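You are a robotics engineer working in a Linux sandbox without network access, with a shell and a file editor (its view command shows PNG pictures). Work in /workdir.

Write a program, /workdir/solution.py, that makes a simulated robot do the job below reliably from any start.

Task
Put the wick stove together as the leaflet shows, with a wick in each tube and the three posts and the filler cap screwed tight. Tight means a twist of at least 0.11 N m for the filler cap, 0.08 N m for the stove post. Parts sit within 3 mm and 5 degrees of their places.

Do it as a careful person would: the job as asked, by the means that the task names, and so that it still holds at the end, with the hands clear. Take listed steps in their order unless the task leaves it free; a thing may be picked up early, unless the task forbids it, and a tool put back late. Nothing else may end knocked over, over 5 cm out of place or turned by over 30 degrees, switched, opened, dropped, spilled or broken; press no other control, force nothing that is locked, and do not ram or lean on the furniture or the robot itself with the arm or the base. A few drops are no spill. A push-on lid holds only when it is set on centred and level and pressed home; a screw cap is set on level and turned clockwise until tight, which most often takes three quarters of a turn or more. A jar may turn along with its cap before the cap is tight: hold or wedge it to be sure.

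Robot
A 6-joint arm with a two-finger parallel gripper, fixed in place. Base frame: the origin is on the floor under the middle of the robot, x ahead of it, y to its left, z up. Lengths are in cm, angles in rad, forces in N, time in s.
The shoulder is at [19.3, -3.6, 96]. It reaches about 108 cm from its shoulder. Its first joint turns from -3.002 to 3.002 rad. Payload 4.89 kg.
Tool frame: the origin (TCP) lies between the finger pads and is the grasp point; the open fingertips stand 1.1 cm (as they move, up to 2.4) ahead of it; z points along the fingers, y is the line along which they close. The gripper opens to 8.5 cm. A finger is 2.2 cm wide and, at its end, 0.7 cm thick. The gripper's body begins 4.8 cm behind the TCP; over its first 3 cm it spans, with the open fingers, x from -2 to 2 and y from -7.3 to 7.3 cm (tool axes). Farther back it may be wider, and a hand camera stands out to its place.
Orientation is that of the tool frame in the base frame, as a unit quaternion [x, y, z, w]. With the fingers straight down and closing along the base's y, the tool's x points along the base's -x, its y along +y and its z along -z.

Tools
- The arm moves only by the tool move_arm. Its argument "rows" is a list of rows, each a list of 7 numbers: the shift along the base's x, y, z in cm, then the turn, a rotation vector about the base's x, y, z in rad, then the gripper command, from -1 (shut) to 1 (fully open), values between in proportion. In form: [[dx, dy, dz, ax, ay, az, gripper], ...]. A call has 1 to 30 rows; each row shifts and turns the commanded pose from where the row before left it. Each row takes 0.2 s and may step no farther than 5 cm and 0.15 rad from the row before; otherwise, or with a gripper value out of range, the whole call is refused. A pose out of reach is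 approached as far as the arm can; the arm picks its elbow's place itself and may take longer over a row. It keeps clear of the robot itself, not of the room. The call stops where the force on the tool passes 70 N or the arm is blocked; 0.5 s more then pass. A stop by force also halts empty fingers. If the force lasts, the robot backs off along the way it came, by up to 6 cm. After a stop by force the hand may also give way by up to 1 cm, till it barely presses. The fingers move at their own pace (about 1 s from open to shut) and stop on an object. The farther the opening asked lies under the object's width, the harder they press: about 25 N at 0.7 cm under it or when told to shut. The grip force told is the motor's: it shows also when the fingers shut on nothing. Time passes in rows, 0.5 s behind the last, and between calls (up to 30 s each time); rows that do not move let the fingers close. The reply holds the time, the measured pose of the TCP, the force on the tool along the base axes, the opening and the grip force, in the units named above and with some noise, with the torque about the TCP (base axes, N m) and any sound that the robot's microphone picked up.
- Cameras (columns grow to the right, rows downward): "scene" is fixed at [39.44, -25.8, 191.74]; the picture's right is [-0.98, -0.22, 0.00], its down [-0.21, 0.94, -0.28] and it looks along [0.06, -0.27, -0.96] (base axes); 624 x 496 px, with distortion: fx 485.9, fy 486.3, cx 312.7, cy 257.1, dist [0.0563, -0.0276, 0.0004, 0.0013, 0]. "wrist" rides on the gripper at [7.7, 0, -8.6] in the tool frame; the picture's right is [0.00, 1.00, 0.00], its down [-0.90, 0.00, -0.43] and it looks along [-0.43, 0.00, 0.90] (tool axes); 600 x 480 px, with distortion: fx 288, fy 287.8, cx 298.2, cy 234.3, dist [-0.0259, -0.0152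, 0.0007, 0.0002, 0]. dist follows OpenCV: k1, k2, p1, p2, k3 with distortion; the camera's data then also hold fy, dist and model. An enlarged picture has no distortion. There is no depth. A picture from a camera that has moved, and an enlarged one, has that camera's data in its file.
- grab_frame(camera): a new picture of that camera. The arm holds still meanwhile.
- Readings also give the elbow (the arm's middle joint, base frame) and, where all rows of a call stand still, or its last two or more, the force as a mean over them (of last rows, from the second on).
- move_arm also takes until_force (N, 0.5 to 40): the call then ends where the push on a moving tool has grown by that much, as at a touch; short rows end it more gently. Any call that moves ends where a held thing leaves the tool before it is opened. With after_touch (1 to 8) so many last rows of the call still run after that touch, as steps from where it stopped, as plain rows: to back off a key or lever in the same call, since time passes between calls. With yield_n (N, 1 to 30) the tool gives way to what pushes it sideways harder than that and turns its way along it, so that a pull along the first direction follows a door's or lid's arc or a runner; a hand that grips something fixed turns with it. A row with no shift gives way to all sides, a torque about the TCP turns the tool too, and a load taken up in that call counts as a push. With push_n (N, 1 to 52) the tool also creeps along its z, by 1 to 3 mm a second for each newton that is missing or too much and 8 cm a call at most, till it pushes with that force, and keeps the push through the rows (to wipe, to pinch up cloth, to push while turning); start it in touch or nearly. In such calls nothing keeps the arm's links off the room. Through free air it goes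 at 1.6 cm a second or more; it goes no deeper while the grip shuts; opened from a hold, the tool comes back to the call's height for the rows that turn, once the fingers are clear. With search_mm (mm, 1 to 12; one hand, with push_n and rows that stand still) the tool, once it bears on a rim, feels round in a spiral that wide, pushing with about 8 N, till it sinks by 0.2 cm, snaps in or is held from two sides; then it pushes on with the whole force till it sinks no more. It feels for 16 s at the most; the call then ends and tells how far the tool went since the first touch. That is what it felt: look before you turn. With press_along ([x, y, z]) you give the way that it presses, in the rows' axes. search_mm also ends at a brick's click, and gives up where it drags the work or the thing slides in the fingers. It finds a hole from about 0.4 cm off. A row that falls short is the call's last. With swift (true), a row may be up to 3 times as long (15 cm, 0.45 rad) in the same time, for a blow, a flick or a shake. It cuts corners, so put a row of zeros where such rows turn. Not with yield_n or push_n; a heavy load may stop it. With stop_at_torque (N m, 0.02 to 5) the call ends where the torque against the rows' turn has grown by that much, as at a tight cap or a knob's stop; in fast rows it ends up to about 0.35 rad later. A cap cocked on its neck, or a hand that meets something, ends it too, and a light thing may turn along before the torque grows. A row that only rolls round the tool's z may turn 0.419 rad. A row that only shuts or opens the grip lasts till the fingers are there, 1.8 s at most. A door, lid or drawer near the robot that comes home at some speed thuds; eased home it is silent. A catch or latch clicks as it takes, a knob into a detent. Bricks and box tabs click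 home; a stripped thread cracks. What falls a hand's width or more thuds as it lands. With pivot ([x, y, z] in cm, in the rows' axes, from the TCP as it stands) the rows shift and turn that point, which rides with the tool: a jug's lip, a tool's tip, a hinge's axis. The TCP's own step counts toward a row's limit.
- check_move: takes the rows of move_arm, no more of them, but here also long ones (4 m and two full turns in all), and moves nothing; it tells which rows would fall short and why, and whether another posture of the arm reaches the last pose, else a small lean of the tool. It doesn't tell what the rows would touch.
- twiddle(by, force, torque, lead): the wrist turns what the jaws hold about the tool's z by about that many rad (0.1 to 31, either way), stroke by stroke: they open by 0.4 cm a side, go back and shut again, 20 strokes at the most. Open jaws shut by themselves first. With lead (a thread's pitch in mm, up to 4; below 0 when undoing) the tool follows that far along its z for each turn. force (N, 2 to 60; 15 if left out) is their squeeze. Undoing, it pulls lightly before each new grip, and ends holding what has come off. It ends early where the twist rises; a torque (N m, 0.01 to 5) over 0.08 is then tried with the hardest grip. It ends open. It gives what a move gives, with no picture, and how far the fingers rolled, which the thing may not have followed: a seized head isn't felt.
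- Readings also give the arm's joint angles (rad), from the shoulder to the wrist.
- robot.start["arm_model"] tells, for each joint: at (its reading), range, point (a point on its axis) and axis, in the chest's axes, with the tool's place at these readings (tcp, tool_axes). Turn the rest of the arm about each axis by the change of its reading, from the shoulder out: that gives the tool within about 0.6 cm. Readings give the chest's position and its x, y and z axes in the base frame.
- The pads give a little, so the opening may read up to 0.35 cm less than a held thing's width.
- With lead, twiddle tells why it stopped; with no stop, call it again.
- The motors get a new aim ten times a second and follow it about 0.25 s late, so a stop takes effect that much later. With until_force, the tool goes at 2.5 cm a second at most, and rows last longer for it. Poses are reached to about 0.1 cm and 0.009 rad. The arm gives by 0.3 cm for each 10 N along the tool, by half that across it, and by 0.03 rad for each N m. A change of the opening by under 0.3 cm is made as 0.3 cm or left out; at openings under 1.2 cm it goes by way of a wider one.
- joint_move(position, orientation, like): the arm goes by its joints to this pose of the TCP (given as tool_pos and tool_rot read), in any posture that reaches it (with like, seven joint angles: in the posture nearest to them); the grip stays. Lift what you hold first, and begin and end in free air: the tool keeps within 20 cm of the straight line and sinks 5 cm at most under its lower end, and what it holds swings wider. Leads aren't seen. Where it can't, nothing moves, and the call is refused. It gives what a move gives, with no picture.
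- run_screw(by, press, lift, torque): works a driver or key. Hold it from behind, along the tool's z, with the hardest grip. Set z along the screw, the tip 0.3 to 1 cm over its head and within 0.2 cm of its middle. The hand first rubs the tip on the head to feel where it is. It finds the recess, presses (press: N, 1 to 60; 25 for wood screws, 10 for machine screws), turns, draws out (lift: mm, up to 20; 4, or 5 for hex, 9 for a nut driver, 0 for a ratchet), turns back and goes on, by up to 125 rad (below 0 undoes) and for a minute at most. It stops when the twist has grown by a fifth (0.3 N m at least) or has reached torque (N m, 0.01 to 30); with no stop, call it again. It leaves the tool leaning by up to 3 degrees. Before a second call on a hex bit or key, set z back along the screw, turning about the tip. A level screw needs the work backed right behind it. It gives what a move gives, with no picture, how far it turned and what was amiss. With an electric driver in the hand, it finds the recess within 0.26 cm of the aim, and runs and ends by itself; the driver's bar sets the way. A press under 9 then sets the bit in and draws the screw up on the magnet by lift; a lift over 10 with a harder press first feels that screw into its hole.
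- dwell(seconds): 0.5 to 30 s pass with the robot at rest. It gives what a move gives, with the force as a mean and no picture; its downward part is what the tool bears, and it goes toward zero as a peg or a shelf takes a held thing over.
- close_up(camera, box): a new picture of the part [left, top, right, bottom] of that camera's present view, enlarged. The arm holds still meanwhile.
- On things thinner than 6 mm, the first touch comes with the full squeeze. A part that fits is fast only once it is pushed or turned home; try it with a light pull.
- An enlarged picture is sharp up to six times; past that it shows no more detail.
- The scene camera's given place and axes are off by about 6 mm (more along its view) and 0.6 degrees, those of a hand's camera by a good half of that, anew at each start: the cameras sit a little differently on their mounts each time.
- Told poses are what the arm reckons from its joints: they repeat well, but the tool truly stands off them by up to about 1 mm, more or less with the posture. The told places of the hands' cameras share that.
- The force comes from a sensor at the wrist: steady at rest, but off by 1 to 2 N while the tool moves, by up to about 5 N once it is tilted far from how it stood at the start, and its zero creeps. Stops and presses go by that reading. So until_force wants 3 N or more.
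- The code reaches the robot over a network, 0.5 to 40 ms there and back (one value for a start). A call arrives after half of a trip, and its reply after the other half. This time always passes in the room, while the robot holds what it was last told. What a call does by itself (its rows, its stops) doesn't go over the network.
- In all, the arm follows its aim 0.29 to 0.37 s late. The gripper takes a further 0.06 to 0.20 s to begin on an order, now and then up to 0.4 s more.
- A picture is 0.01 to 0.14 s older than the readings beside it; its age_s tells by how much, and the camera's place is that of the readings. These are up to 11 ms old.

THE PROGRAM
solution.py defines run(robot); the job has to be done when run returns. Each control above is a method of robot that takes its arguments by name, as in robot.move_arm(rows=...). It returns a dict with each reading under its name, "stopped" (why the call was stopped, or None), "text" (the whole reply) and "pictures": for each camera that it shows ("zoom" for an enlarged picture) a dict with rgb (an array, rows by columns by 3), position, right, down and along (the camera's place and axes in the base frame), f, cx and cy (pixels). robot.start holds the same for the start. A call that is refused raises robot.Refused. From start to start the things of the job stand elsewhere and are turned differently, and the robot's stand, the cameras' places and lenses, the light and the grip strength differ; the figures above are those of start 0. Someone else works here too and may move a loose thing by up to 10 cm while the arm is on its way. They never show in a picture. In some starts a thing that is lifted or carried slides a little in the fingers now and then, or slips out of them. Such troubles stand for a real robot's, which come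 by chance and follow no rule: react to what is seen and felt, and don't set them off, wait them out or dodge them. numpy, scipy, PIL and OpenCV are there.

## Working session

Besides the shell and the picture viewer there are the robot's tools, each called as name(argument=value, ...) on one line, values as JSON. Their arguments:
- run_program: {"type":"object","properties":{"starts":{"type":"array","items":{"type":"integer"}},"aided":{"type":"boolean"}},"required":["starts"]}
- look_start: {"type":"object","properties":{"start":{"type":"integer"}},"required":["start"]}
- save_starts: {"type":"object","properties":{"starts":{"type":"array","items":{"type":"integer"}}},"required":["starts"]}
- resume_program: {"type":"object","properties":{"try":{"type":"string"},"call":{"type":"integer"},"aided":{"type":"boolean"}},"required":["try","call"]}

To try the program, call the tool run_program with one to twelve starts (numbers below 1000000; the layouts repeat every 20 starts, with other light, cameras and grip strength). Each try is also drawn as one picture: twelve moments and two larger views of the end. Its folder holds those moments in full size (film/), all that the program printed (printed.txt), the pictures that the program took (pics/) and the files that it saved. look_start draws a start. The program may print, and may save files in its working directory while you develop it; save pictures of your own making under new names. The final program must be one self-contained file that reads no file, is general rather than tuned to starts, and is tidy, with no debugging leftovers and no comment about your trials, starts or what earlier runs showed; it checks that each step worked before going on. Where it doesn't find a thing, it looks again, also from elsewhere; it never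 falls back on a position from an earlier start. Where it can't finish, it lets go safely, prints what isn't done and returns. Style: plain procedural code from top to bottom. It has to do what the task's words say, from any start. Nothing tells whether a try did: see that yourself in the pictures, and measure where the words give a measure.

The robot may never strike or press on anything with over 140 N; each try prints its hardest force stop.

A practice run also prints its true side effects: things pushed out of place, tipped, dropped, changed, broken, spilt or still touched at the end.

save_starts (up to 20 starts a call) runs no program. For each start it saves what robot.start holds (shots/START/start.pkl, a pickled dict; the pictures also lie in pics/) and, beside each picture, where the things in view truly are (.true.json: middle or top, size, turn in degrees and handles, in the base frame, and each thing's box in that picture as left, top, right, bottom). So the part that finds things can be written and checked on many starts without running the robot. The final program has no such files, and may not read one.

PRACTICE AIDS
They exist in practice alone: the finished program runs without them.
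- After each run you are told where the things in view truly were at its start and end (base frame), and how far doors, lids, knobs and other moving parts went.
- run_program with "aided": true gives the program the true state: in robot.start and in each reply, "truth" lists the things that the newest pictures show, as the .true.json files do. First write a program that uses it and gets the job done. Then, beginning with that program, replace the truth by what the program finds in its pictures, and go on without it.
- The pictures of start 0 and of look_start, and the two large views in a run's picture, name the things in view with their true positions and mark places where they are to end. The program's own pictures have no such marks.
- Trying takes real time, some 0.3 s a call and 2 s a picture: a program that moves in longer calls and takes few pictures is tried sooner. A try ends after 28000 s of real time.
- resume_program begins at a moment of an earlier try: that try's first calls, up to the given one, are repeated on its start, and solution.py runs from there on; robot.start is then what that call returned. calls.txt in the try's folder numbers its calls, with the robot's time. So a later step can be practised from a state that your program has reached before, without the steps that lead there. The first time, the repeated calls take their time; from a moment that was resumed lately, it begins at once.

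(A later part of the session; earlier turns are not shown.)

```bash
cd /workdir; mkdir -p bak/066; cp dev/p[1-7]_*.py bak/066/; cat dev/p1_arm.py dev/p2_vision.py
```

```text
"""Assembles the wick stove in the order of its leaflet.

Lengths are in cm, angles in rad. A pose is a pair (position, rotation matrix).
"""
from types import SimpleNamespace

import cv2
import numpy as np
from scipy.spatial.transform import Rotation

# ---------------------------------------------------------------- poses

UP = np.array([0.0, 0.0, 1.0])
ORIGIN = (np.zeros(3), np.eye(3))
FINGERS_DOWN = np.diag([-1.0, 1.0, -1.0])


def turn(vector):
    return Rotation.from_rotvec(vector).as_matrix()


def turn_between(start, end):
    return Rotation.from_matrix(end @ start.T).as_rotvec()


def spin(angle):
    return turn(angle * UP)


def ray(angle):
    return np.array([np.cos(angle), np.sin(angle), 0.0])


def wrap(angle, period=2 * np.pi):
    return (angle + period / 2) % period - period / 2


def bearing(vector):
    return np.arctan2(vector[1], vector[0])


def flat_distance(a, b):
    return np.linalg.norm((np.asarray(a) - np.asarray(b))[..., :2], axis=-1)


def chain(a, b):
    return a[0] + a[1] @ b[0], a[1] @ b[1]


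def invert(pose):
    return -pose[1].T @ pose[0], pose[1].T


def carry(pose, points):
    return pose[0] + np.asarray(points) @ pose[1].T


def shifted(pose, shift):
    return pose[0] + shift, pose[1]


def tilt_of(pose):
    return np.arccos(np.clip(pose[1][2, 2], -1, 1))


def lies(pose):
    return tilt_of(pose) > 1.0


def swung(pose, rotation, pivot):
    return pivot + rotation @ (pose[0] - pivot), rotation @ pose[1]


def hand_turn(heading, lean=0.0):
    """Fingers down, camera facing along heading; lean swings the fingers that way."""
    return spin(heading) @ FINGERS_DOWN @ turn([0.0, -lean, 0.0])


def heading_of(rotation):
    return bearing(rotation[:, 1]) - np.pi / 2


# ---------------------------------------------------------------- the arm

FULL_OPENING = 8.5
BASE_AXIS = np.array([6.0, 0.0, 96.0])
SIDE_OFFSET = 13.4
ARM_LENGTH = 81.7
WRIST_LINK, HAND_LENGTH = 10.0, 24.2
ROLL_RANGE = 2.9

# Mount: the hand camera's told pose on the tool; lens: its true pose, seen from the told one.
# Bias: what brings the tool's readings in line with the camera's.
arm = SimpleNamespace(robot=None, reply=None, pose=None, on=None, grip=1.0, slipped=False,
                      mount=None, lens=ORIGIN, bias=ORIGIN, optics=None)


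class Trouble(Exception):
    """A step did not work out."""


def tip_length(opening):
    """How far the fingertips stand ahead of the TCP."""
    return 5.7 * np.sqrt(1 - (opening / 11.4 - 0.103) ** 2) - 3.27


def arm_heading(position):
    """The hand's heading at which the last joint is in the middle of its range."""
    out = position - BASE_AXIS
    return bearing(out) - np.arcsin(SIDE_OFFSET / max(np.hypot(*out[:2]), 20.0))


def roll_of(pose):
    return wrap(heading_of(pose[1]) - arm_heading(pose[0]))


def wrist_points(pose):
    """Where the two outer wrist joints lie for this pose of the TCP."""
    outer = pose[0] - HAND_LENGTH * pose[1][:, 2]
    side = ray(arm_heading(outer) + np.pi / 2)
    link = np.cross(pose[1][:, 2], side)
    inner = outer - WRIST_LINK * link / np.linalg.norm(link)
    return outer, inner, side


def reachable(pose, spare=1.0):
    _, inner, side = wrist_points(pose)
    stretch = np.linalg.norm(inner - SIDE_OFFSET * side - BASE_AXIS)
    return 25 < stretch < ARM_LENGTH - spare and abs(roll_of(pose)) < ROLL_RANGE


def read_pose(reply):
    return np.array(reply["tool_pos"], float), Rotation.from_quat(reply["tool_rot"]).as_matrix()


def take_reply(reply):
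    position, rotation = read_pose(reply)
    arm.reply, arm.pose = reply, (position + arm.bias[0], arm.bias[1] @ rotation)
    return reply


def send(rows, **options):
    """Runs the rows; tells why they were stopped, if they were."""
    rows = [[float(x) for x in row] for row in rows]
    for first in range(0, len(rows), 30):
        if take_reply(arm.robot.move_arm(rows=rows[first:first + 30], **options))["stopped"]:
            break
    if "left the tool" in (arm.reply["stopped"] or "") and riders(arm):
        arm.slipped = True
        raise Trouble(f"the {riders(arm)[0].kind.name} has slipped out of the fingers")
    return arm.reply["stopped"]


def rows_through(poses, step):
    """Rows from the present pose through the given ones, turning the way the wrist can."""
    rows, last = [], arm.pose
    for goal in poses:
        first = last
        headings = [arm_heading(p[0]) + roll_of(p) for p in (first, goal)]
        leans = [spin(-h) @ p[1] for h, p in zip(headings, (first, goal))]
        swing = turn_between(*leans)
        angle = np.hypot(headings[1] - headings[0], np.linalg.norm(swing))
        count = int(max(np.linalg.norm(goal[0] - first[0]) / step, angle / 0.14)) + 1
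        for part in np.arange(1, count + 1) / count:
            pose = (first[0] + part * (goal[0] - first[0]),
                    spin(headings[0] + part * (headings[1] - headings[0]))
                    @ turn(part * swing) @ leans[0])
            rows.append([*(pose[0] - last[0]), *turn_between(last[1], pose[1]), arm.grip])
            last = pose
    return rows


def move(*poses, step=4.5, **options):
    return send(rows_through(poses, step), **options)


def settle(pose):
    """Trims away what is left between the hand and a pose that it has just gone to."""
    for _ in range(3):
        if (np.linalg.norm(pose[0] - arm.pose[0]) < 0.06
                and np.linalg.norm(turn_between(arm.pose[1], pose[1])) < 0.007):
            break
        move(pose)


def set_opening(opening):
    arm.grip, arm.slipped = float(np.clip(2 * opening / FULL_OPENING - 1, -1, 1)), False
    send([[0, 0, 0, 0, 0, 0, arm.grip]])


# ---------------------------------------------------------------- shapes
# A shape has solids, which hide what lies behind them, and edges to look for in pictures.


def barrel(radius, low, high, bore=0.0, at=(0.0, 0.0)):
    return SimpleNamespace(round=True, radius=radius, bore=bore, low=low, high=high,
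                           at=np.array([at[0], at[1], 0.0]))


def brick(low, high, angle=0.0):
    return SimpleNamespace(round=False, low=np.array(low, float), high=np.array(high, float),
                           axes=spin(angle))


def hoop(radius, z, at=(0.0, 0.0)):
    """Points and tangents of a level circle."""
    count = int(np.clip(30 * radius, 20, 100))
    angles = (np.arange(count) + 0.5) * 2 * np.pi / count
    cos, sin, zero = np.cos(angles), np.sin(angles), np.zeros(count)
    return np.stack([at[0] + radius * cos, at[1] + radius * sin, z + zero, -sin, cos, zero], 1)


def line(start, end, count=12):
    along = np.subtract(end, start)
    points = start + np.outer((np.arange(count) + 0.5) / count, along)
    return np.hstack([points, np.tile(along / np.linalg.norm(along), (count, 1))])


def shape(solids, edges, flanks=()):
    """Flanks are barrels whose two outlines count as edges, too."""
    return SimpleNamespace(solids=list(solids), edges=np.vstack(edges), flanks=list(flanks))


def slab_span(start, along, low, high):
    """The part of each segment that lies between two planes."""
    along = np.where(np.abs(along) < 1e-9, 1e-9, along)
    a, b = (low - start) / along, (high - start) / along
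    return np.minimum(a, b), np.maximum(a, b)


def hidden(points, eye, solids, shrink=0.02):
    """Tells for each point whether a solid stands between it and the eye."""
    blocked = np.zeros(len(points), bool)
    for solid in solids:
        if solid.round:
            start, along = points - solid.at, eye - points
            enter, leave = slab_span(start[:, 2], along[:, 2], solid.low + shrink, solid.high - shrink)
            enter, leave = np.maximum(enter, 0), np.minimum(leave, 1)
            start, along = start[:, :2], along[:, :2]
            closest = -(start * along).sum(1) / ((along * along).sum(1) + 1e-9)
            near, first, last = (np.linalg.norm(start + t[:, None] * along, axis=1)
                                 for t in (np.clip(closest, enter, leave), enter, leave))
            blocked |= ((enter < leave) & (near < solid.radius - shrink)
                        & (np.maximum(first, last) > solid.bore + shrink * (solid.bore > 0)))
        else:
            enter, leave = slab_span(points @ solid.axes, (eye - points) @ solid.axes,
                                     solid.low + shrink, solid.high - shrink)
            blocked |= np.maximum(enter.max(1), 0) < np.minimum(leave.min(1), 1)
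    return blocked


def distances(points, solids):
    """How far each point lies from the nearest of the solids."""
    nearest = np.full(points.shape[:-1], np.inf)
    for solid in solids:
        if solid.round:
            out = flat_distance(points, solid.at)
            gaps = np.stack([np.maximum(out - solid.radius, solid.bore - out),
                             np.maximum(points[..., 2] - solid.high, solid.low - points[..., 2])], -1)
        else:
            gaps = np.maximum(points @ solid.axes - solid.high, solid.low - points @ solid.axes)
        nearest = np.minimum(nearest, np.linalg.norm(np.maximum(gaps, 0), axis=-1))
    return nearest


def hand_solids(opening):
    """Fingers, links and palm in the tool frame."""
    half, tip = opening / 2, tip_length(opening)
    solids = [brick((-3.2, -4.0, -14), (3.2, 4.0, -6.5))]
    for angle in (0, np.pi):
        solids.append(brick((-1.2, half - 0.04, tip - 4.0), (1.2, half + 1.35, tip + 0.08), angle))
        solids.append(brick((-2.0, 0.6 * half, -9.0), (2.0, half + 3.4, tip - 4.4), angle))
    return solids


def body_solids(opening):
    """Knuckles, body and camera in the tool frame."""
    span = 5.0 + 0.28 * opening
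    return [brick((-2.0, -span, -9.5), (2.0, span, -6.0)), barrel(3.9, -24, -8.0),
            brick((-5.6, -1.8, -13.0), (0.0, 1.8, -8.8)), brick((4.0, -1.9, -13.5), (10.2, 1.9, -8.3))]


def outline(view, form, pose):
    """The edge points of a shape that the view can see, and their tangents, in its own frame."""
    eye = carry(invert(pose), view.pose[0])
    edges = [form.edges]
    for flank in form.flanks:
        distance = flat_distance(eye, flank.at)
        if distance > 1.5 * flank.radius:
            for side in (-1, 1):
                angle = bearing(eye - flank.at) + side * np.arccos(flank.radius / distance)
                foot = flank.at + flank.radius * ray(angle)
                count = int(np.clip(5 * (flank.high - flank.low), 6, 30))
                edges.append(line(foot + flank.low * UP, foot + flank.high * UP, count))
    edges = np.vstack(edges)
    edges = edges[~hidden(edges[:, :3], eye, form.solids)]
    points = carry(pose, edges[:, :3])
    keep = in_view(view, points, 4)
    for place, solids in view.blockers:
        back = invert(place)
        keep &= ~hidden(carry(back, points), carry(back, view.pose[0]), solids)
    return edges[keep, :3], edges[keep, 3:]


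# ---------------------------------------------------------------- pictures


def make_view(picture):
    axes = np.array([picture["right"], picture["down"], picture["along"]], float).T
    told = (np.array(picture["position"], float), Rotation.from_matrix(axes).as_matrix())
    rgb = np.asarray(picture["rgb"], np.float32)
    smooth, level = cv2.GaussianBlur(rgb, (0, 0), 0.8), cv2.GaussianBlur(rgb, (0, 0), 4) + 15
    slopes = [cv2.Sobel(smooth, -1, *order) / (8 * level) for order in ((1, 0), (0, 1))]
    return SimpleNamespace(
        rgb=rgb, slopes=slopes, told=told, pose=told, blockers=[], masks=None,
        free=np.ones(rgb.shape[:2], np.float32),
        focal=np.array([picture["f"], picture.get("fy", picture["f"])]),
        centre=np.array([picture["cx"], picture["cy"]]), dist=picture.get("dist"))


def project(view, points):
    local = (points - view.pose[0]) @ view.pose[1]
    flat = local[..., :2] / np.maximum(local[..., 2:], 1e-3)
    if view.dist is not None:
        k1, k2, p1, p2 = view.dist[:4]
        x, y = np.clip(flat[..., 0], -9, 9), np.clip(flat[..., 1], -9, 9)
        r2 = np.minimum(x * x + y * y, 2.2)
        scale = 1 + k1 * r2 + k2 * r2 * r2
        flat = np.stack([x * scale + 2 * p1 * x * y + p2 * (r2 + 2 * x * x),
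                         y * scale + 2 * p2 * x * y + p1 * (r2 + 2 * y * y)], -1)
    return flat * view.focal + view.centre


def in_view(view, points, margin=0):
    pixels = project(view, points)
    return ((pixels >= margin) & (pixels <= np.array(view.rgb.shape[1::-1]) - 1 - margin)).all(-1)


def pixel_size(view, point):
    return (point - view.pose[0]) @ view.pose[1][:, 2] / view.focal[0]


def sample(image, pixels):
    """The image at an array of pixel places with two leading axes."""
    return cv2.remap(image, pixels.astype(np.float32), None, cv2.INTER_LINEAR)


def normals_in(view, points, tangents):
    along = project(view, points + 0.01 * tangents) - project(view, points)
    along /= np.linalg.norm(along, axis=-1, keepdims=True) + 1e-9
    return np.stack([along[..., 1], -along[..., 0]], -1)


def edge_field(gx, gy, soft=0.06):
    """Edge direction as a doubled angle, with a length that saturates with the contrast."""
    xx, xy, yy = (gx * gx).sum(-1), (gx * gy).sum(-1), (gy * gy).sum(-1)
    strength = np.sqrt(xx + yy) + 1e-6
    return np.dstack([xx - yy, 2 * xy]) / (strength * (strength + soft))[..., None]


# ---------------------------------------------------------------- fitting shapes to pictures


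def sweep(views, form, poses, shifts, step):
    """The best of the poses, each tried at all the shifts, which lie a step apart."""
    scores = np.zeros((len(poses), len(shifts)))
    for view in views:
        blur = max(0.4 * step / pixel_size(view, poses[0][0]), 0.5)
        field = cv2.GaussianBlur(edge_field(*view.slopes), (0, 0), blur)
        for score, pose in zip(scores, poses):
            points, tangents = outline(view, form, pose)
            if len(points) < 10:
                continue
            every = len(points) // 350 + 1
            points = carry(pose, points[::every])
            nx, ny = normals_in(view, points, tangents[::every] @ pose[1].T).T
            seen = sample(field, project(view, points + shifts[:, None]))
            score += (seen[..., 0] * (nx * nx - ny * ny) + seen[..., 1] * 2 * nx * ny).mean(1)
    best, shift = np.unravel_index(scores.argmax(), scores.shape)
    return shifted(poses[best], shifts[shift])


def grid(step, *spans):
    """Shifts on a lattice that reaches out to each of the given vectors, either way."""
    shifts = np.zeros((1, 3))
    for span in spans:
        count = int(np.ceil(np.linalg.norm(span) / step))
        offsets = np.outer(np.linspace(-1, 1, 2 * count + 1), span)
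        shifts = (shifts[:, None] + offsets).reshape(-1, 3)
    return shifts


def level_sweep(views, form, poses, slack, step):
    """The best of the poses, each tried within slack of its place at the same height."""
    return sweep(views, form, poses, grid(step, slack * ray(0), slack * ray(np.pi / 2)), step)


def match_edges(view, form, pose, reach):
    """For each visible edge point: the nearest clear edge in the picture, and a weight."""
    local, tangents = outline(view, form, pose)
    if len(local) == 0:
        return local, np.zeros((0, 2)), np.zeros((0, 2)), np.zeros(0)
    points = carry(pose, local)
    pixels, normals = project(view, points), normals_in(view, points, tangents @ pose[1].T)
    along = normals[:, ::-1] * (-1, 1)
    offsets = np.arange(-reach - 1, reach + 1.01, 0.5)
    probes = pixels[:, None] + offsets[:, None] * normals[:, None]
    gx, gy = (sum(sample(slope, probes + k * along[:, None]) for k in (-1.5, 0, 1.5)) / 3
              for slope in view.slopes)
    across, lengthwise = (np.linalg.norm(gx * d[:, :1, None] + gy * d[:, 1:, None], axis=2)
                          for d in (normals, along))
    before, middle, after = across[:, :-2], across[:, 1:-1], across[:, 2:]
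    peak = (middle >= before) & (middle > after) & (lengthwise[:, 1:-1] < 0.6 * middle)
    clarity = peak * np.clip(middle - 0.015, 0, None) / (middle + 0.04)
    best = (clarity * np.exp(-(offsets[1:-1] / reach) ** 2)).argmax(1)
    before, middle, after, weight = (a[np.arange(len(best)), best] for a in (before, middle, after, clarity))
    offset = offsets[best + 1] + np.clip(0.25 * (after - before) / (2 * middle - before - after + 1e-9), -0.5, 0.5)
    return local, pixels + offset[:, None] * normals, normals, weight


def solve(misses, weights, values, spreads, scale):
    """Robust least squares; each value is drawn toward zero according to its spread."""
    values, free = values.copy(), np.flatnonzero(spreads)
    for _ in range(4):
        miss = misses(values)
        slope = np.stack([(misses(values + 1e-4 * np.eye(len(values))[k]) - miss) / 1e-4 for k in free], 1)
        trust = weights / (1 + (miss / scale) ** 2) ** 2
        pull = 1 / spreads[free] ** 2
        values[free] -= np.linalg.solve(slope.T @ (trust[:, None] * slope) + np.diag(pull),
                                        slope.T @ (trust * miss) + pull * values[free])
    return values


def refine(views, form, pose, spreads, axes=np.eye(3), reach=5.0, pivot=None):
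    """Fits the pose to the edges. Spreads: how far it may shift and turn about the axes.

    Returns the pose and the share of its visible edges that the pictures bear out.
    """
    pivot = pose[0] if pivot is None else pivot

    def posed(values):
        return shifted(swung(pose, turn(axes @ values[3:]), pivot), axes @ values[:3])

    def misses(values):
        place = posed(values)
        return np.concatenate([((project(view, carry(place, local)) - found) * normals).sum(1)
                               for view, (local, found, normals, _) in zip(views, matches)])

    values = np.zeros(6)
    close = max(1.2, 0.03 / pixel_size(views[0], pose[0]))
    for width in (reach * close / 1.2, 2.5 * close, 2 * close, 1.7 * close):
        matches = [match_edges(view, form, posed(values), width) for view in views]
        weights = np.concatenate([match[3] for match in matches])
        if len(weights) < 15:
            return pose, 0.0
        values = solve(misses, weights, values, np.asarray(spreads, float), 0.6 * width)
    return posed(values), float(np.mean((np.abs(misses(values)) < close) & (weights > 0.15)))
```

```bash
cd /workdir; cat dev/p3_parts.py dev/p4_find.py
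```

```text
# ---------------------------------------------------------------- the parts
# Each part has its origin in the middle of its underside.

TUBES = [3.7 * ray(np.pi / 8 + k * np.pi / 4) for k in range(8)]
STUDS = [8.21 * ray(np.pi / 3 + k * 2 * np.pi / 3) for k in range(3)]
NECK = np.array([8.0, 0.0, 0.0])
TANK_TOP, WASHER_TOP, NECK_TOP, BOSS_TOP, TUBE_TOP = 6.0, 6.3, 7.4, 8.0, 9.2
PLATE_HOLES = [3.7 * ray(k * np.pi / 4) for k in range(8)]
PLATE_FLOOR = 0.4
FINS = [k * 2 * np.pi / 3 for k in range(3)]
SHOULDER = 13.5
BLOCK_FLOOR = 0.5


def tank_shape():
    solids = [barrel(9.9, 0, 5.7), barrel(2.39, 6, BOSS_TOP), barrel(1.05, 6, NECK_TOP, 0.76, NECK)]
    edges = [hoop(2.39, 7.96), hoop(1.6, WASHER_TOP, NECK),
             hoop(1.05, NECK_TOP, NECK), hoop(0.76, NECK_TOP, NECK)]
    for at in TUBES:
        solids.append(barrel(0.565, 6, TUBE_TOP, 0.395, at))
        edges += [hoop(0.565, TUBE_TOP, at), hoop(0.395, TUBE_TOP, at)]
    for at in STUDS:
        solids.append(barrel(0.27, 6, 7.3, at=at))
        edges.append(hoop(0.9, WASHER_TOP, at))
    return shape(solids, edges)


def plate_shape():
    solids = [barrel(6.05, 0, 0.9, 5.85), barrel(6.05, 0, 0.4), barrel(4.92, 0, 0.8, 4.75),
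              barrel(2.62, 0, 0.8), barrel(2.4, 0, 1.1), barrel(1.17, 0, 2.72)]
    circles = [(6.05, 0), (6.05, 0.9), (5.85, 0.9), (5.85, 0.4), (4.92, 0.8), (4.92, 0.4), (4.75, 0.8),
               (4.75, 0.4), (2.62, 0.4), (2.62, 0.8), (2.4, 1.1), (1.17, 2.72)]
    return shape(solids, [hoop(*c) for c in circles] + [hoop(0.63, 0.4, at) for at in PLATE_HOLES])


def ring_shape():
    solids = [barrel(9.72, 0, 0.35, 6.61)]
    edges = [hoop(radius, z) for radius in (9.72, 6.61) for z in (0, 0.35)]
    for angle in FINS:
        solids.append(brick((4.65, -0.38, 0.35), (9.65, 0.38, 2.35), angle))
        corners = np.array([[4.65, -0.38, 2.35], [9.65, -0.38, 2.35], [9.65, 0.38, 2.35], [4.65, 0.38, 2.35]])
        corners = corners @ spin(angle).T
        edges += [line(corners[k - 1], corners[k], (4, 24)[k % 2]) for k in range(4)]
        edges.append(hoop(0.39, 0.35, 8.21 * ray(angle + np.pi / 3)))
    return shape(solids, edges)


def sleeve_shape(radius, bore, height):
    wall = barrel(radius, 0, height, bore)
    return shape([wall], [hoop(radius, height), hoop(bore, height), hoop(radius, 0), hoop(bore, 0)], [wall])


def cap_shape():
    body = barrel(1.475, 0, 1.52)
    return shape([body], [hoop(1.475, 0), hoop(1.475, 1.52)], [barrel(1.475, 0.2, 1.3)])


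def spreader_shape():
    return shape([barrel(3.2, 0.8, 1.1), barrel(0.85, 1.1, 2.85)],
                 [hoop(3.2, 0.8), hoop(3.2, 1.1), hoop(0.9, 1.4), hoop(0.85, 2.85)], [barrel(0.9, 1.5, 2.7)])


def wick_shape():
    body = barrel(0.374, 0.3, 5.3)
    return shape([body, barrel(0.24, 0, 5.6)], [hoop(0.24, 0), hoop(0.374, 0.3), hoop(0.24, 5.6)], [body])


def post_shape():
    body, pin = barrel(0.735, 0, SHOULDER), barrel(0.3, SHOULDER, 14.3)
    return shape([body, pin], [hoop(0.735, 0), hoop(0.735, SHOULDER), hoop(0.3, SHOULDER), hoop(0.12, 14.8)],
                 [body, pin])


def block_shape(length, width, height, slots, bore):
    corners = np.array([[1, 1, 0], [-1, 1, 0], [-1, -1, 0], [1, -1, 0]]) * (length / 2, width / 2, 0)
    edges = [line(corners[k - 1] + z * UP, corners[k] + z * UP, 30) for k in range(4) for z in (0, height)]
    return shape([brick(corners[2], corners[0] + height * UP)], edges + [hoop(bore, height, at) for at in slots])


def kind(name, form, radius, height, period=0.0, marks=(), grip=None, entry=0.0, gap=(-1, 0.22), thread=None):
    """Period: the turn after which the part looks the same (0 for a round one).

    Marks: what tells it from afar, as (colour or "edge", height, inner radius, outer radius, weight).
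    Entry: how far above its seat it first meets the stove. Gap: the heights above it at which it is let go.
    """
    return SimpleNamespace(name=name, form=form, radius=radius, height=height, period=period,
                           marks=marks, grip=grip, entry=entry, gap=gap, thread=thread)


def pinch(tips, width, opening, aside=0.0):
    """Fingertips at that height, round something that wide, that far off the part's axis."""
    return SimpleNamespace(tips=tips, width=width, opening=opening, aside=aside)


def screw(lead, torque, tips):
    """A thread of that lead in mm, to be turned to that torque in N m with the fingertips at that height."""
    return SimpleNamespace(lead=lead, torque=torque, tips=tips)


WICK_SLOTS = [np.array([x, y, BLOCK_FLOOR]) for x in (-5.4, -1.8, 1.8, 5.4) for y in (-1.9, 1.9)]
POST_SLOTS = [np.array([x, 0.0, BLOCK_FLOOR]) for x in (-5.0, 0.0, 5.0)]

TANK = kind("tank", tank_shape(), 10.2, TUBE_TOP, 2 * np.pi,
            [("green", 5.8, 6.5, 9.5, 1), ("green", 5.8, 12.5, 14, -0.7)])
CAP = kind("filler cap", cap_shape(), 1.5, 1.55, 0,
           [("red", 1.2, 0, 1.3, 1), ("red", 1.2, 2.4, 4, -1.5), ("yellow", 1.2, 2.4, 4, -1.5)],
           pinch(0.45, 2.96, 4.6), entry=1.1, gap=(0.25, 0.8), thread=screw(3.0, 0.18, 0.45))
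PLATE = kind("burner plate", plate_shape(), 6.05, 2.8, np.pi / 4,
             [("edge", 0.6, 5.9, 6.2, 0.7), ("dark", 0.6, 0, 5.6, 0.6), ("dark", 0.6, 7.2, 8.2, -0.5),
              ("green", 0.6, 0, 5.6, -1)],
             pinch(1.35, 2.35, 4.2), entry=1.2)
WICK = kind("wick", wick_shape(), 0.37, 5.6, grip=pinch(4.2, 0.75, 2.0), entry=3.2, gap=(-1, 0.9))
NARROW = kind("narrow chimney", sleeve_shape(2.86, 2.69, 7.0), 2.86, 7.0, 0,
              [("edge", 7, 2.6, 2.95, 0.8), ("dark", 7, 0, 2.5, 0.6), ("dark", 3.5, 5, 6.5, -0.6),
               ("green", 7, 0, 2.5, -1)],
              pinch(4.4, 5.7, 7.6), entry=0.75)
SPREADER = kind("flame spreader", spreader_shape(), 3.2, 3.0, 0,
                [("yellow", 1.1, 0, 3.0, 1), ("yellow", 1.1, 4.2, 6, -1.5)],
                pinch(1.6, 1.8, 3.6), entry=0.8)
MIDDLE = kind("middle chimney", sleeve_shape(4.66, 4.48, 8.8), 4.66, 8.8, 0,
              [("edge", 8.8, 4.35, 4.8, 1.1), ("dark", 8.8, 0, 4, 0.3), ("green", 8.8, 0, 4, -1)],
              pinch(6.8, 0.25, 2.0, 4.5), entry=0.5)
JACKET = kind("green jacket", sleeve_shape(5.755, 5.59, 10.6), 5.76, 10.6, 0,
              [("edge", 10.6, 5.45, 5.9, 0.8), ("green", 10.6, 4.6, 5.7, 0.7), ("green", 5, 10, 12, -0.7)],
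              pinch(8.25, 0.25, 2.0, 5.6), entry=0.5)
POST = kind("post", post_shape(), 0.74, 14.8,
            grip=pinch(10.8, 1.47, 3.0), entry=1.2, gap=(0.1, 0.9), thread=screw(1.0, 0.125, 12.2))
RING = kind("pan ring", ring_shape(), 9.72, 2.4, 2 * np.pi / 3,
            [("dark", 0.3, 7, 9.3, 1), ("dark", 0.3, 0, 4.2, -0.5), ("dark", 0.3, 10.8, 12, -0.5)],
            pinch(0.35, 5.0, 6.8, 7.15), entry=1.3)
WICK_BLOCK = kind("wick block", block_shape(14.6, 7.6, 2.55, WICK_SLOTS, 0.45), 8.2, 6.1, np.pi,
                  [("wood", 2.6, 0, 3.4, 0.5), ("wood", 2.6, 3.4, 7, 1.0), ("wood", 2.6, 9.5, 11.5, -2)])
POST_BLOCK = kind("post block", block_shape(14.0, 5.0, 2.8, POST_SLOTS, 0.87), 7.4, 15.3, np.pi,
                  [("wood", 2.8, 0, 2.4, 0.6), ("wood", 2.8, 3.5, 6.8, 1.5), ("wood", 2.8, 9, 11, -3)])

SNUG = (CAP, WICK, POST)
SLEEVES = (MIDDLE, JACKET)
SHADE = 5.0  # up to this height it is too dark inside a sleeve to see edges


# ---------------------------------------------------------------- spotting parts from afar

CELL = 0.5


def soft_step(value, low, high):
    return np.clip((value - low) / (high - low), 0, 1)


def colour_masks(view):
    """How much each pixel looks like each colour; most of any view is grey."""
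    logs = np.log(cv2.GaussianBlur(view.rgb, (0, 0), 0.8) + 8)
    light = logs.mean(2)
    lit = light > np.percentile(light, 35)
    red, green, blue = np.moveaxis(logs - np.median((logs - light[..., None])[lit], axis=0), 2, 0)
    dim = np.median(light[lit]) - light
    return {
        "green": soft_step(green - red, 0.15, 0.4) * soft_step(green - blue, 0.08, 0.2),
        "red": soft_step(red - green, 0.7, 1.0),
        "yellow": soft_step(green - blue, 0.4, 0.7) * soft_step(red - green, 0.0, 0.1)
        * soft_step(red - green, 0.7, 0.5),
        "wood": soft_step(red - green, 0.08, 0.16) * soft_step(red - blue, 0.7, 0.5) * soft_step(dim, 1.2, 0.9),
        "dark": soft_step(dim, 0.35, 0.75) * soft_step(np.abs(red - green), 0.35, 0.2),
        "bare": soft_step(np.ptp([red, green, blue], axis=0), 0.2, 0.12) * soft_step(dim, 0.8, 0.6)
        * soft_step(dim, -0.3, -0.2)}


def annulus(inner, outer, order=0):
    """A mean over a ring of cells; with an order of 2 it answers to edges that run round it."""
    count = int(outer / CELL) + 1
    x, y = np.meshgrid(*[np.arange(-count, count + 1) * CELL] * 2)
    band = soft_step(np.hypot(x, y), inner - CELL, inner) * soft_step(np.hypot(x, y), outer + CELL, outer)
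    return band * np.exp(1j * order * np.arctan2(y, x)) / band.sum()


def spot(views, thing, table, middle, span):
    """The likeliest places of a part within span of middle, best first."""
    offsets = np.arange(-span - 14, span + 14.01, CELL)
    x, y = np.meshgrid(middle[0] + offsets, middle[1] + offsets)
    score = np.zeros(x.shape)
    for colour, height, inner, outer, weight in thing.marks:
        points = np.dstack([x, y, np.full(x.shape, table + height)])
        total, count = np.zeros(x.shape), np.zeros(x.shape)
        for view in views:
            view.masks = view.masks or colour_masks(view)
            pixels = project(view, points)
            free = sample(view.free, pixels)
            if colour == "edge":
                flat = np.log(sample(cv2.GaussianBlur(view.rgb, (0, 0), 0.8), pixels) + 8)
                field = edge_field(*(cv2.Sobel(flat, -1, *order) / 8 for order in ((1, 0), (0, 1))), 0.1)
                kernel = annulus(inner, outer, 2)
                total += cv2.filter2D(field[..., 0] * free, -1, kernel.real)
                total += cv2.filter2D(field[..., 1] * free, -1, kernel.imag)
            else:
                total += cv2.filter2D(sample(view.masks[colour], pixels) * free, -1, annulus(inner, outer).real)
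            count += cv2.filter2D(free, -1, annulus(inner, outer).real)
        score += weight * total / np.maximum(count, 0.7)
    score[np.hypot(x - middle[0], y - middle[1]) > span] = -1
    places = []
    for _ in range(4):
        best = np.unravel_index(score.argmax(), score.shape)
        places.append((np.array([x[best], y[best], table]), score[best]))
        score[np.hypot(x - x[best], y - y[best]) < thing.radius + 2] = -1
    return places
```

```bash
cd /workdir; cat dev/p5_look.py
```

```text
# ---------------------------------------------------------------- what stands where
# A piece stands on the bench (on is None), on another piece, or is held by the arm.
# Home: what it was taken from, and its pose there. Seat: the pose that it is to have on the tank.
# Blocked: grasps at which the hand met something. Doubts: places where it was taken to be, in vain.
# Lost: the place on the bench where it went missing. Facing: its likely turn, and by how much that may be off.

USUAL_BENCH_HEIGHT = 73.0

bench = SimpleNamespace(height=USUAL_BENCH_HEIGHT, middle=None, pieces=[], overviews=[], tank=None)


def add_piece(its_kind, on=None, pose=None):
    bench.pieces.append(SimpleNamespace(kind=its_kind, on=on, pose=pose, home=None, seat=None,
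                                        blocked=[], doubts=[], lost=None, facing=(np.eye(3), np.pi)))
    return bench.pieces[-1]


def is_known(piece):
    return piece.pose is not None and (piece.on is None or is_known(piece.on))


def pose_of(piece):
    return piece.pose if piece.on is None else chain(pose_of(piece.on), piece.pose)


def put(piece, pose, on):
    piece.on, piece.pose = on, pose if on is None else chain(invert(pose_of(on)), pose)


def middle_of(piece, pose):
    return carry(pose, piece.kind.height / 2 * UP)


def riders(piece):
    return [other for other in bench.pieces if other.on is piece]


def others(piece):
    return [other for other in bench.pieces
            if other is not piece and other.on is not piece and is_known(other)]


def loaded_form(piece, exact):
    """The shape of a piece with what stands on it; if exact, without the edges of parts that have play."""
    def moved(barrels, place):
        return [barrel(b.radius, b.low + place[0][2], b.high + place[0][2], b.bore, carry(place, b.at))
                for b in barrels if b.round]

    form = piece.kind.form
    solids, edges, flanks = list(form.solids), [form.edges], list(form.flanks)
    for rider in riders(piece):
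        place, form = rider.pose, rider.kind.form
        solids += moved(form.solids, place)
        if rider.kind in SLEEVES:
            solids += moved([barrel(rider.kind.radius, 0, SHADE)], place)
        if rider.kind in SNUG or not exact:
            flanks += moved(form.flanks, place)
            edges.append(np.hstack([carry(place, form.edges[:, :3]), form.edges[:, 3:] @ place[1].T]))
    return shape(solids, edges, flanks)


def bounds(piece, margin):
    """Points round a piece and what stands on it."""
    points = [carry(pose_of(piece), hoop(piece.kind.radius + margin, z)[:, :3])
              for z in (-margin / 2, piece.kind.height + margin / 2)]
    return np.vstack(points + [bounds(rider, margin) for rider in riders(piece)])


# ---------------------------------------------------------------- looking


def look(around=None):
    """A picture from the hand's camera, enlarged to the given points if there are any."""
    size = np.array(arm.optics.rgb.shape[1::-1])
    if around is None:
        view = make_view(arm.robot.grab_frame(camera="wrist")["pictures"]["wrist"])
    else:
        arm.optics.pose = chain(chain(arm.pose, arm.mount), arm.lens)
        pixels = np.clip(project(arm.optics, around), 0, size)
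        half = size / 2 * np.clip(np.max(np.ptp(pixels, axis=0) / size), 1 / 6, 0.99)
        middle = np.clip((pixels.min(0) + pixels.max(0)) / 2, half, size - 1 - half)
        box = [float(x) for x in (*(middle - half), *(middle + half))]
        view = make_view(arm.robot.close_up(camera="wrist", box=box)["pictures"]["zoom"])
    arm.pose, view.read = chain(view.told, invert(arm.mount)), read_pose(arm.reply)
    arm.bias = (arm.bias[0] + 0.3 * (arm.pose[0] - view.read[0] - arm.bias[0]),
                turn(0.3 * turn_between(arm.bias[1] @ view.read[1], arm.pose[1])) @ arm.bias[1])
    view.pose, view.hand = chain(view.told, arm.lens), (arm.pose, hand_solids(arm.reply["width"]))
    if around is None:
        coarse = np.dstack(np.meshgrid(*[np.arange(2, length, 4.0) for length in size]))
        rays = np.dstack([(coarse - view.centre) / view.focal, np.ones(coarse.shape[:2])])
        covered = hidden(carry(arm.mount, 40 * rays.reshape(-1, 3)), arm.mount[0], view.hand[1])
        covered = cv2.dilate(covered.reshape(coarse.shape[:2]).astype(np.float32), np.ones((5, 5)))
        view.free = cv2.resize(1 - covered, tuple(size))
    return view


def shows(view, place):
    return sample(view.free, project(view, place[None, None]))[0, 0] > 0.5


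def prepare(views, piece, place, exact=False):
    """Tells the views what may hide a piece at that place, and gives its shape."""
    near = [(pose_of(other), other.kind.form.solids) for other in others(piece)
            if flat_distance(pose_of(other)[0], place) < 25]
    for view in views:
        view.blockers = [view.hand] + near
    return loaded_form(piece, exact)


def fit_standing(piece, views, pose, slack, swing=0.0):
    """Fits a piece that stands on the bench within slack of a pose, turned by swing at most.

    Loose parts on it help to find its place, but only what is fast on it tells its turn.
    """
    form, step = prepare(views, piece, pose[0]), np.clip(slack / 6, 0.1, 0.3)
    swing, spreads = min(swing, piece.kind.period / 2), (0.3, 0.3, 0, 0, 0, 0.05 * bool(piece.kind.period))
    angles = np.linspace(-swing, swing, 2 * int(swing * piece.kind.radius / (1.5 * step)) + 1)
    turns = [spin(angle - angles.mean()) @ pose[1] for angle in angles]
    pose = level_sweep(views, form, [(pose[0], rotation) for rotation in turns], slack, step)
    if any(rider.kind not in SNUG for rider in riders(piece)):
        form = loaded_form(piece, True)
        pose = level_sweep(views, form, [(pose[0], rotation) for rotation in turns], 0.45, 0.15)
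    return refine(views, form, pose, spreads)


def fit_lying(piece, views, pose, slack, swing):
    """The same for a tube on its side, which may rest on the edge of something flat."""
    middle, step = middle_of(piece, pose), np.clip(slack / 6, 0.1, 0.4)
    form = prepare(views, piece, middle)
    angles = np.linspace(-swing, swing, 2 * int(swing * piece.kind.radius / (1.2 * step)) + 3)
    pose = level_sweep(views, form, [swung(pose, spin(angle), middle) for angle in angles], slack, step)
    return refine(views, form, pose, (0.3, 0.3, 0.05, 0.01, 0.01, 0.05), pivot=middle_of(piece, pose))


def is_taken(place, piece):
    """Tells whether another piece stands where this one would."""
    return any(other.on is None and other.kind is not RING
               and flat_distance(other.pose[0], place) < (1.0 if other is bench.tank else 0.6) * other.kind.radius
               for other in others(piece))


def bareness(points):
    """How bare the bench looked at the start, at an array of points with two leading axes."""
    return np.max([sample(view.bare, project(view, points)) for view in bench.overviews], axis=0)


def standing_places(piece, views, middle, span):
    """Where a piece may stand within span of middle: poses, each with its merit."""
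    for place, score in spot(views, piece.kind, bench.height, middle, span):
        showing = [view for view in views if shows(view, place)]
        if score > 0.3 and showing and not is_taken(place, piece):
            pose, quality = fit_standing(piece, showing, (place, piece.facing[0]), 2.0, piece.facing[1])
            yield pose, score + quality


def lying_places(piece, views, middle, span):
    """The same for a tube on its side: round where it went missing, and on free bench within reach."""
    for place in middle + grid(8, span * ray(0), span * ray(np.pi / 2)):
        showing = [view for view in views if shows(view, place)]
        free = 40 < flat_distance(place, BASE_AXIS) < 110 and bareness(place + hoop(3, 0)[None, :, :3]).mean() > 0.3
        if len(showing) > 1 and (free or flat_distance(place, piece.lost) < 26):
            foot = place + piece.kind.radius * UP - piece.kind.height / 2 * ray(0)
            pose, quality = fit_lying(piece, showing, (foot, turn([0, np.pi / 2, 0])), 4.2, np.pi / 2)
            if sum(len(outline(view, piece.kind.form, pose)[0]) > 80 for view in showing) > 1:
                yield pose, 4 * quality - 1.3


def identify(piece, views, middle, span):
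    """Looks for a piece in wide views within span of middle, and notes where it is."""
    piece.on, piece.pose, best = None, None, 0.9
    places = list(standing_places(piece, views, middle, span))
    if piece.kind is NARROW and piece.lost is not None:
        places += lying_places(piece, views, middle, span)
    for pose, merit in places:
        merit -= 0.2 * sum(flat_distance(pose[0], doubt) < 2 for doubt in piece.doubts)
        if merit > best:
            piece.pose, best = pose, merit
    return piece.pose is not None


def sight(piece):
    """Measures a piece on the bench from where the hand is, also if it has been moved nearby."""
    for _ in range(2):
        fit = fit_lying if lies(piece.pose) else fit_standing
        pose, quality = fit(piece, [look(bounds(piece, 1.2))], piece.pose, 0.9, 0.08)
        if quality > 0.55:
            piece.pose = pose
            return True
        piece.doubts.append(piece.pose[0])
        if piece.lost is None:
            piece.lost = piece.pose[0]
        if not identify(piece, [look()], piece.pose[0], 14):
            break
    return False


def look_around(swings, distance):
    """Wide views of the bench from high up, at these bearings from the middle of the work."""
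    views, out = [], bench.middle - BASE_AXIS
    for swing in swings:
        heading = bearing(out) + swing
        place = BASE_AXIS + np.clip(np.hypot(*out[:2]) - 4, 52, 68) * distance * ray(heading)
        if not riders(arm):
            arm.grip = 1.0
        travel(within_reach((place, hand_turn(heading, 0.1)), bench.height + 46))
        views.append(look())
    return views


def look_near(place):
    """Wide views of a place on the bench from three sides."""
    views = []
    for roll in (0.2, 1.6, -1.3):
        travel(within_reach(viewpoint(place, 40, roll), bench.height + 32))
        views.append(look())
    return views


def search(piece):
    """Looks for a piece from one set of viewpoints after the other."""
    if piece.lost is not None and identify(piece, look_near(piece.lost), piece.lost, 24):
        return
    for swings, distance in (((0.4, 0, -0.4), 1.0), ((-0.7, -0.2, 0.25, 0.7), 1.12), ((1.2, 0.1, -1.2), 0.8)):
        if identify(piece, look_around(swings, distance), bench.middle, 70):
            return
    raise Trouble(f"the {piece.kind.name} is not to be seen")


def viewpoint(point, distance, roll, lean=0.0):
    """The pose of the hand whose camera has the point straight ahead."""
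    rotation = hand_turn(arm_heading(point) + roll, lean)
    return point - rotation @ (arm.mount[0] + distance * arm.mount[1][:, 2]), rotation


def fit_tank_freely(view, swing):
    """Fits the tank in a view whose camera may be well off its told place, also along its line of sight."""
    place, rotation = bench.tank.pose
    form = prepare([view], bench.tank, place)
    poses = [(place + depth * view.pose[1][:, 2], spin(angle) @ rotation)
             for depth in np.linspace(-2, 2, 7) for angle in np.arange(-swing, swing + 0.01, 0.04)]
    pose = level_sweep([view], form, poses, 2.0, 0.25)
    for _ in range(2):
        pose, quality = refine([view], form, pose, (1, 1, 1, 0.01, 0.01, 0.05))
    return pose, quality


def calibrate():
    """Looks at the tank from all sides to learn how the camera sits and how high the bench is."""
    tank, views = bench.tank, []
    for distance, roll, lean in ((32, 0.3, -0.4), (23, 1.9, 0), (32, 1.0, 0.25), (22, 0.2, 0),
                                 (24, -0.6, 0.4), (23, -1.8, 0), (30, -1.2, -0.4), (21, -0.2, -0.25)):
        hand = viewpoint(tank.pose[0] + BOSS_TOP * UP, distance, roll, lean)
        if reachable(hand):
            move(hand) if views else travel(hand)
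            settle(hand)
            view = look(bounds(tank, 0.5))
            view.tank, quality = fit_tank_freely(view, 0.04 if views else np.pi)
            if quality > 0.65:
                views.append(view)
                tank.pose = (tank.pose[0], spin(bearing(view.tank[1][:, 0])))
    if len(views) < 5:
        return False
    matches = [match_edges(view, TANK.form, view.tank, 2.5) for view in views]

    def misses(values):
        pose = (views[0].tank[0] + values[6:9], spin(values[9]) @ tank.pose[1])
        found = []
        for view, (local, pixels, normals, _) in zip(views, matches):
            view.pose = chain(view.told, (values[:3], turn(values[3:6])))
            found.append(((project(view, carry(pose, local)) - pixels) * normals).sum(1))
        return np.concatenate(found)

    values, weights = np.zeros(10), np.concatenate([match[3] for match in matches])
    for scale in (50, 5, 1.5):
        values = solve(misses, weights, values, np.array([0.4] * 3 + [0.008] * 3 + [2, 2, 2, 0.1]), scale)
    if np.median(np.abs(misses(values))) > 1.0:
        return False
    arm.lens = (values[:3], turn(values[3:6]))
    tank.pose = (views[0].tank[0] + values[6:9], spin(values[9]) @ tank.pose[1])
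    bench.height = tank.pose[0][2]
    offsets = np.linalg.lstsq(np.vstack([np.hstack([view.read[1], np.eye(3)]) for view in views]),
                              np.concatenate([view.told[0] - view.read[0] for view in views]), rcond=None)[0]
    turns = Rotation.from_matrix([view.read[1].T @ view.told[1] for view in views])
    arm.mount, arm.bias = (offsets[:3], turns.mean().as_matrix()), (offsets[3:], np.eye(3))
    take_reply(arm.reply)
    return True


def survey(robot):
    """Finds the tank, calibrates on it, and notes where the other things lie."""
    scene = make_view(robot.start["pictures"]["scene"])
    eye, along = scene.pose[0], scene.pose[1][:, 2]
    bench.middle = eye + along * (bench.height - eye[2]) / along[2]
    place, score = spot([scene], TANK, bench.height, bench.middle, 60)[0]
    if score > 0.6:
        bench.middle = place
    bench.overviews = look_around((0.5, 0, -0.5), 1.0)
    identify(bench.tank, bench.overviews, bench.middle, 70)
    for attempt in range(4):
        if attempt or not is_known(bench.tank):
            search(bench.tank)
        if calibrate():
            break
    else:
        raise Trouble("the tank could not be measured")
    bench.middle, bench.tank.facing = bench.tank.pose[0], (bench.tank.pose[1], 1.0)
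    for view in bench.overviews:
        view.pose = chain(view.told, arm.lens)
        view.bare = cv2.erode(view.masks["bare"] * view.free, np.ones((9, 9)))
    for piece in bench.pieces:
        if piece.on is None and piece is not bench.tank:
            identify(piece, bench.overviews, bench.middle, 65)
```

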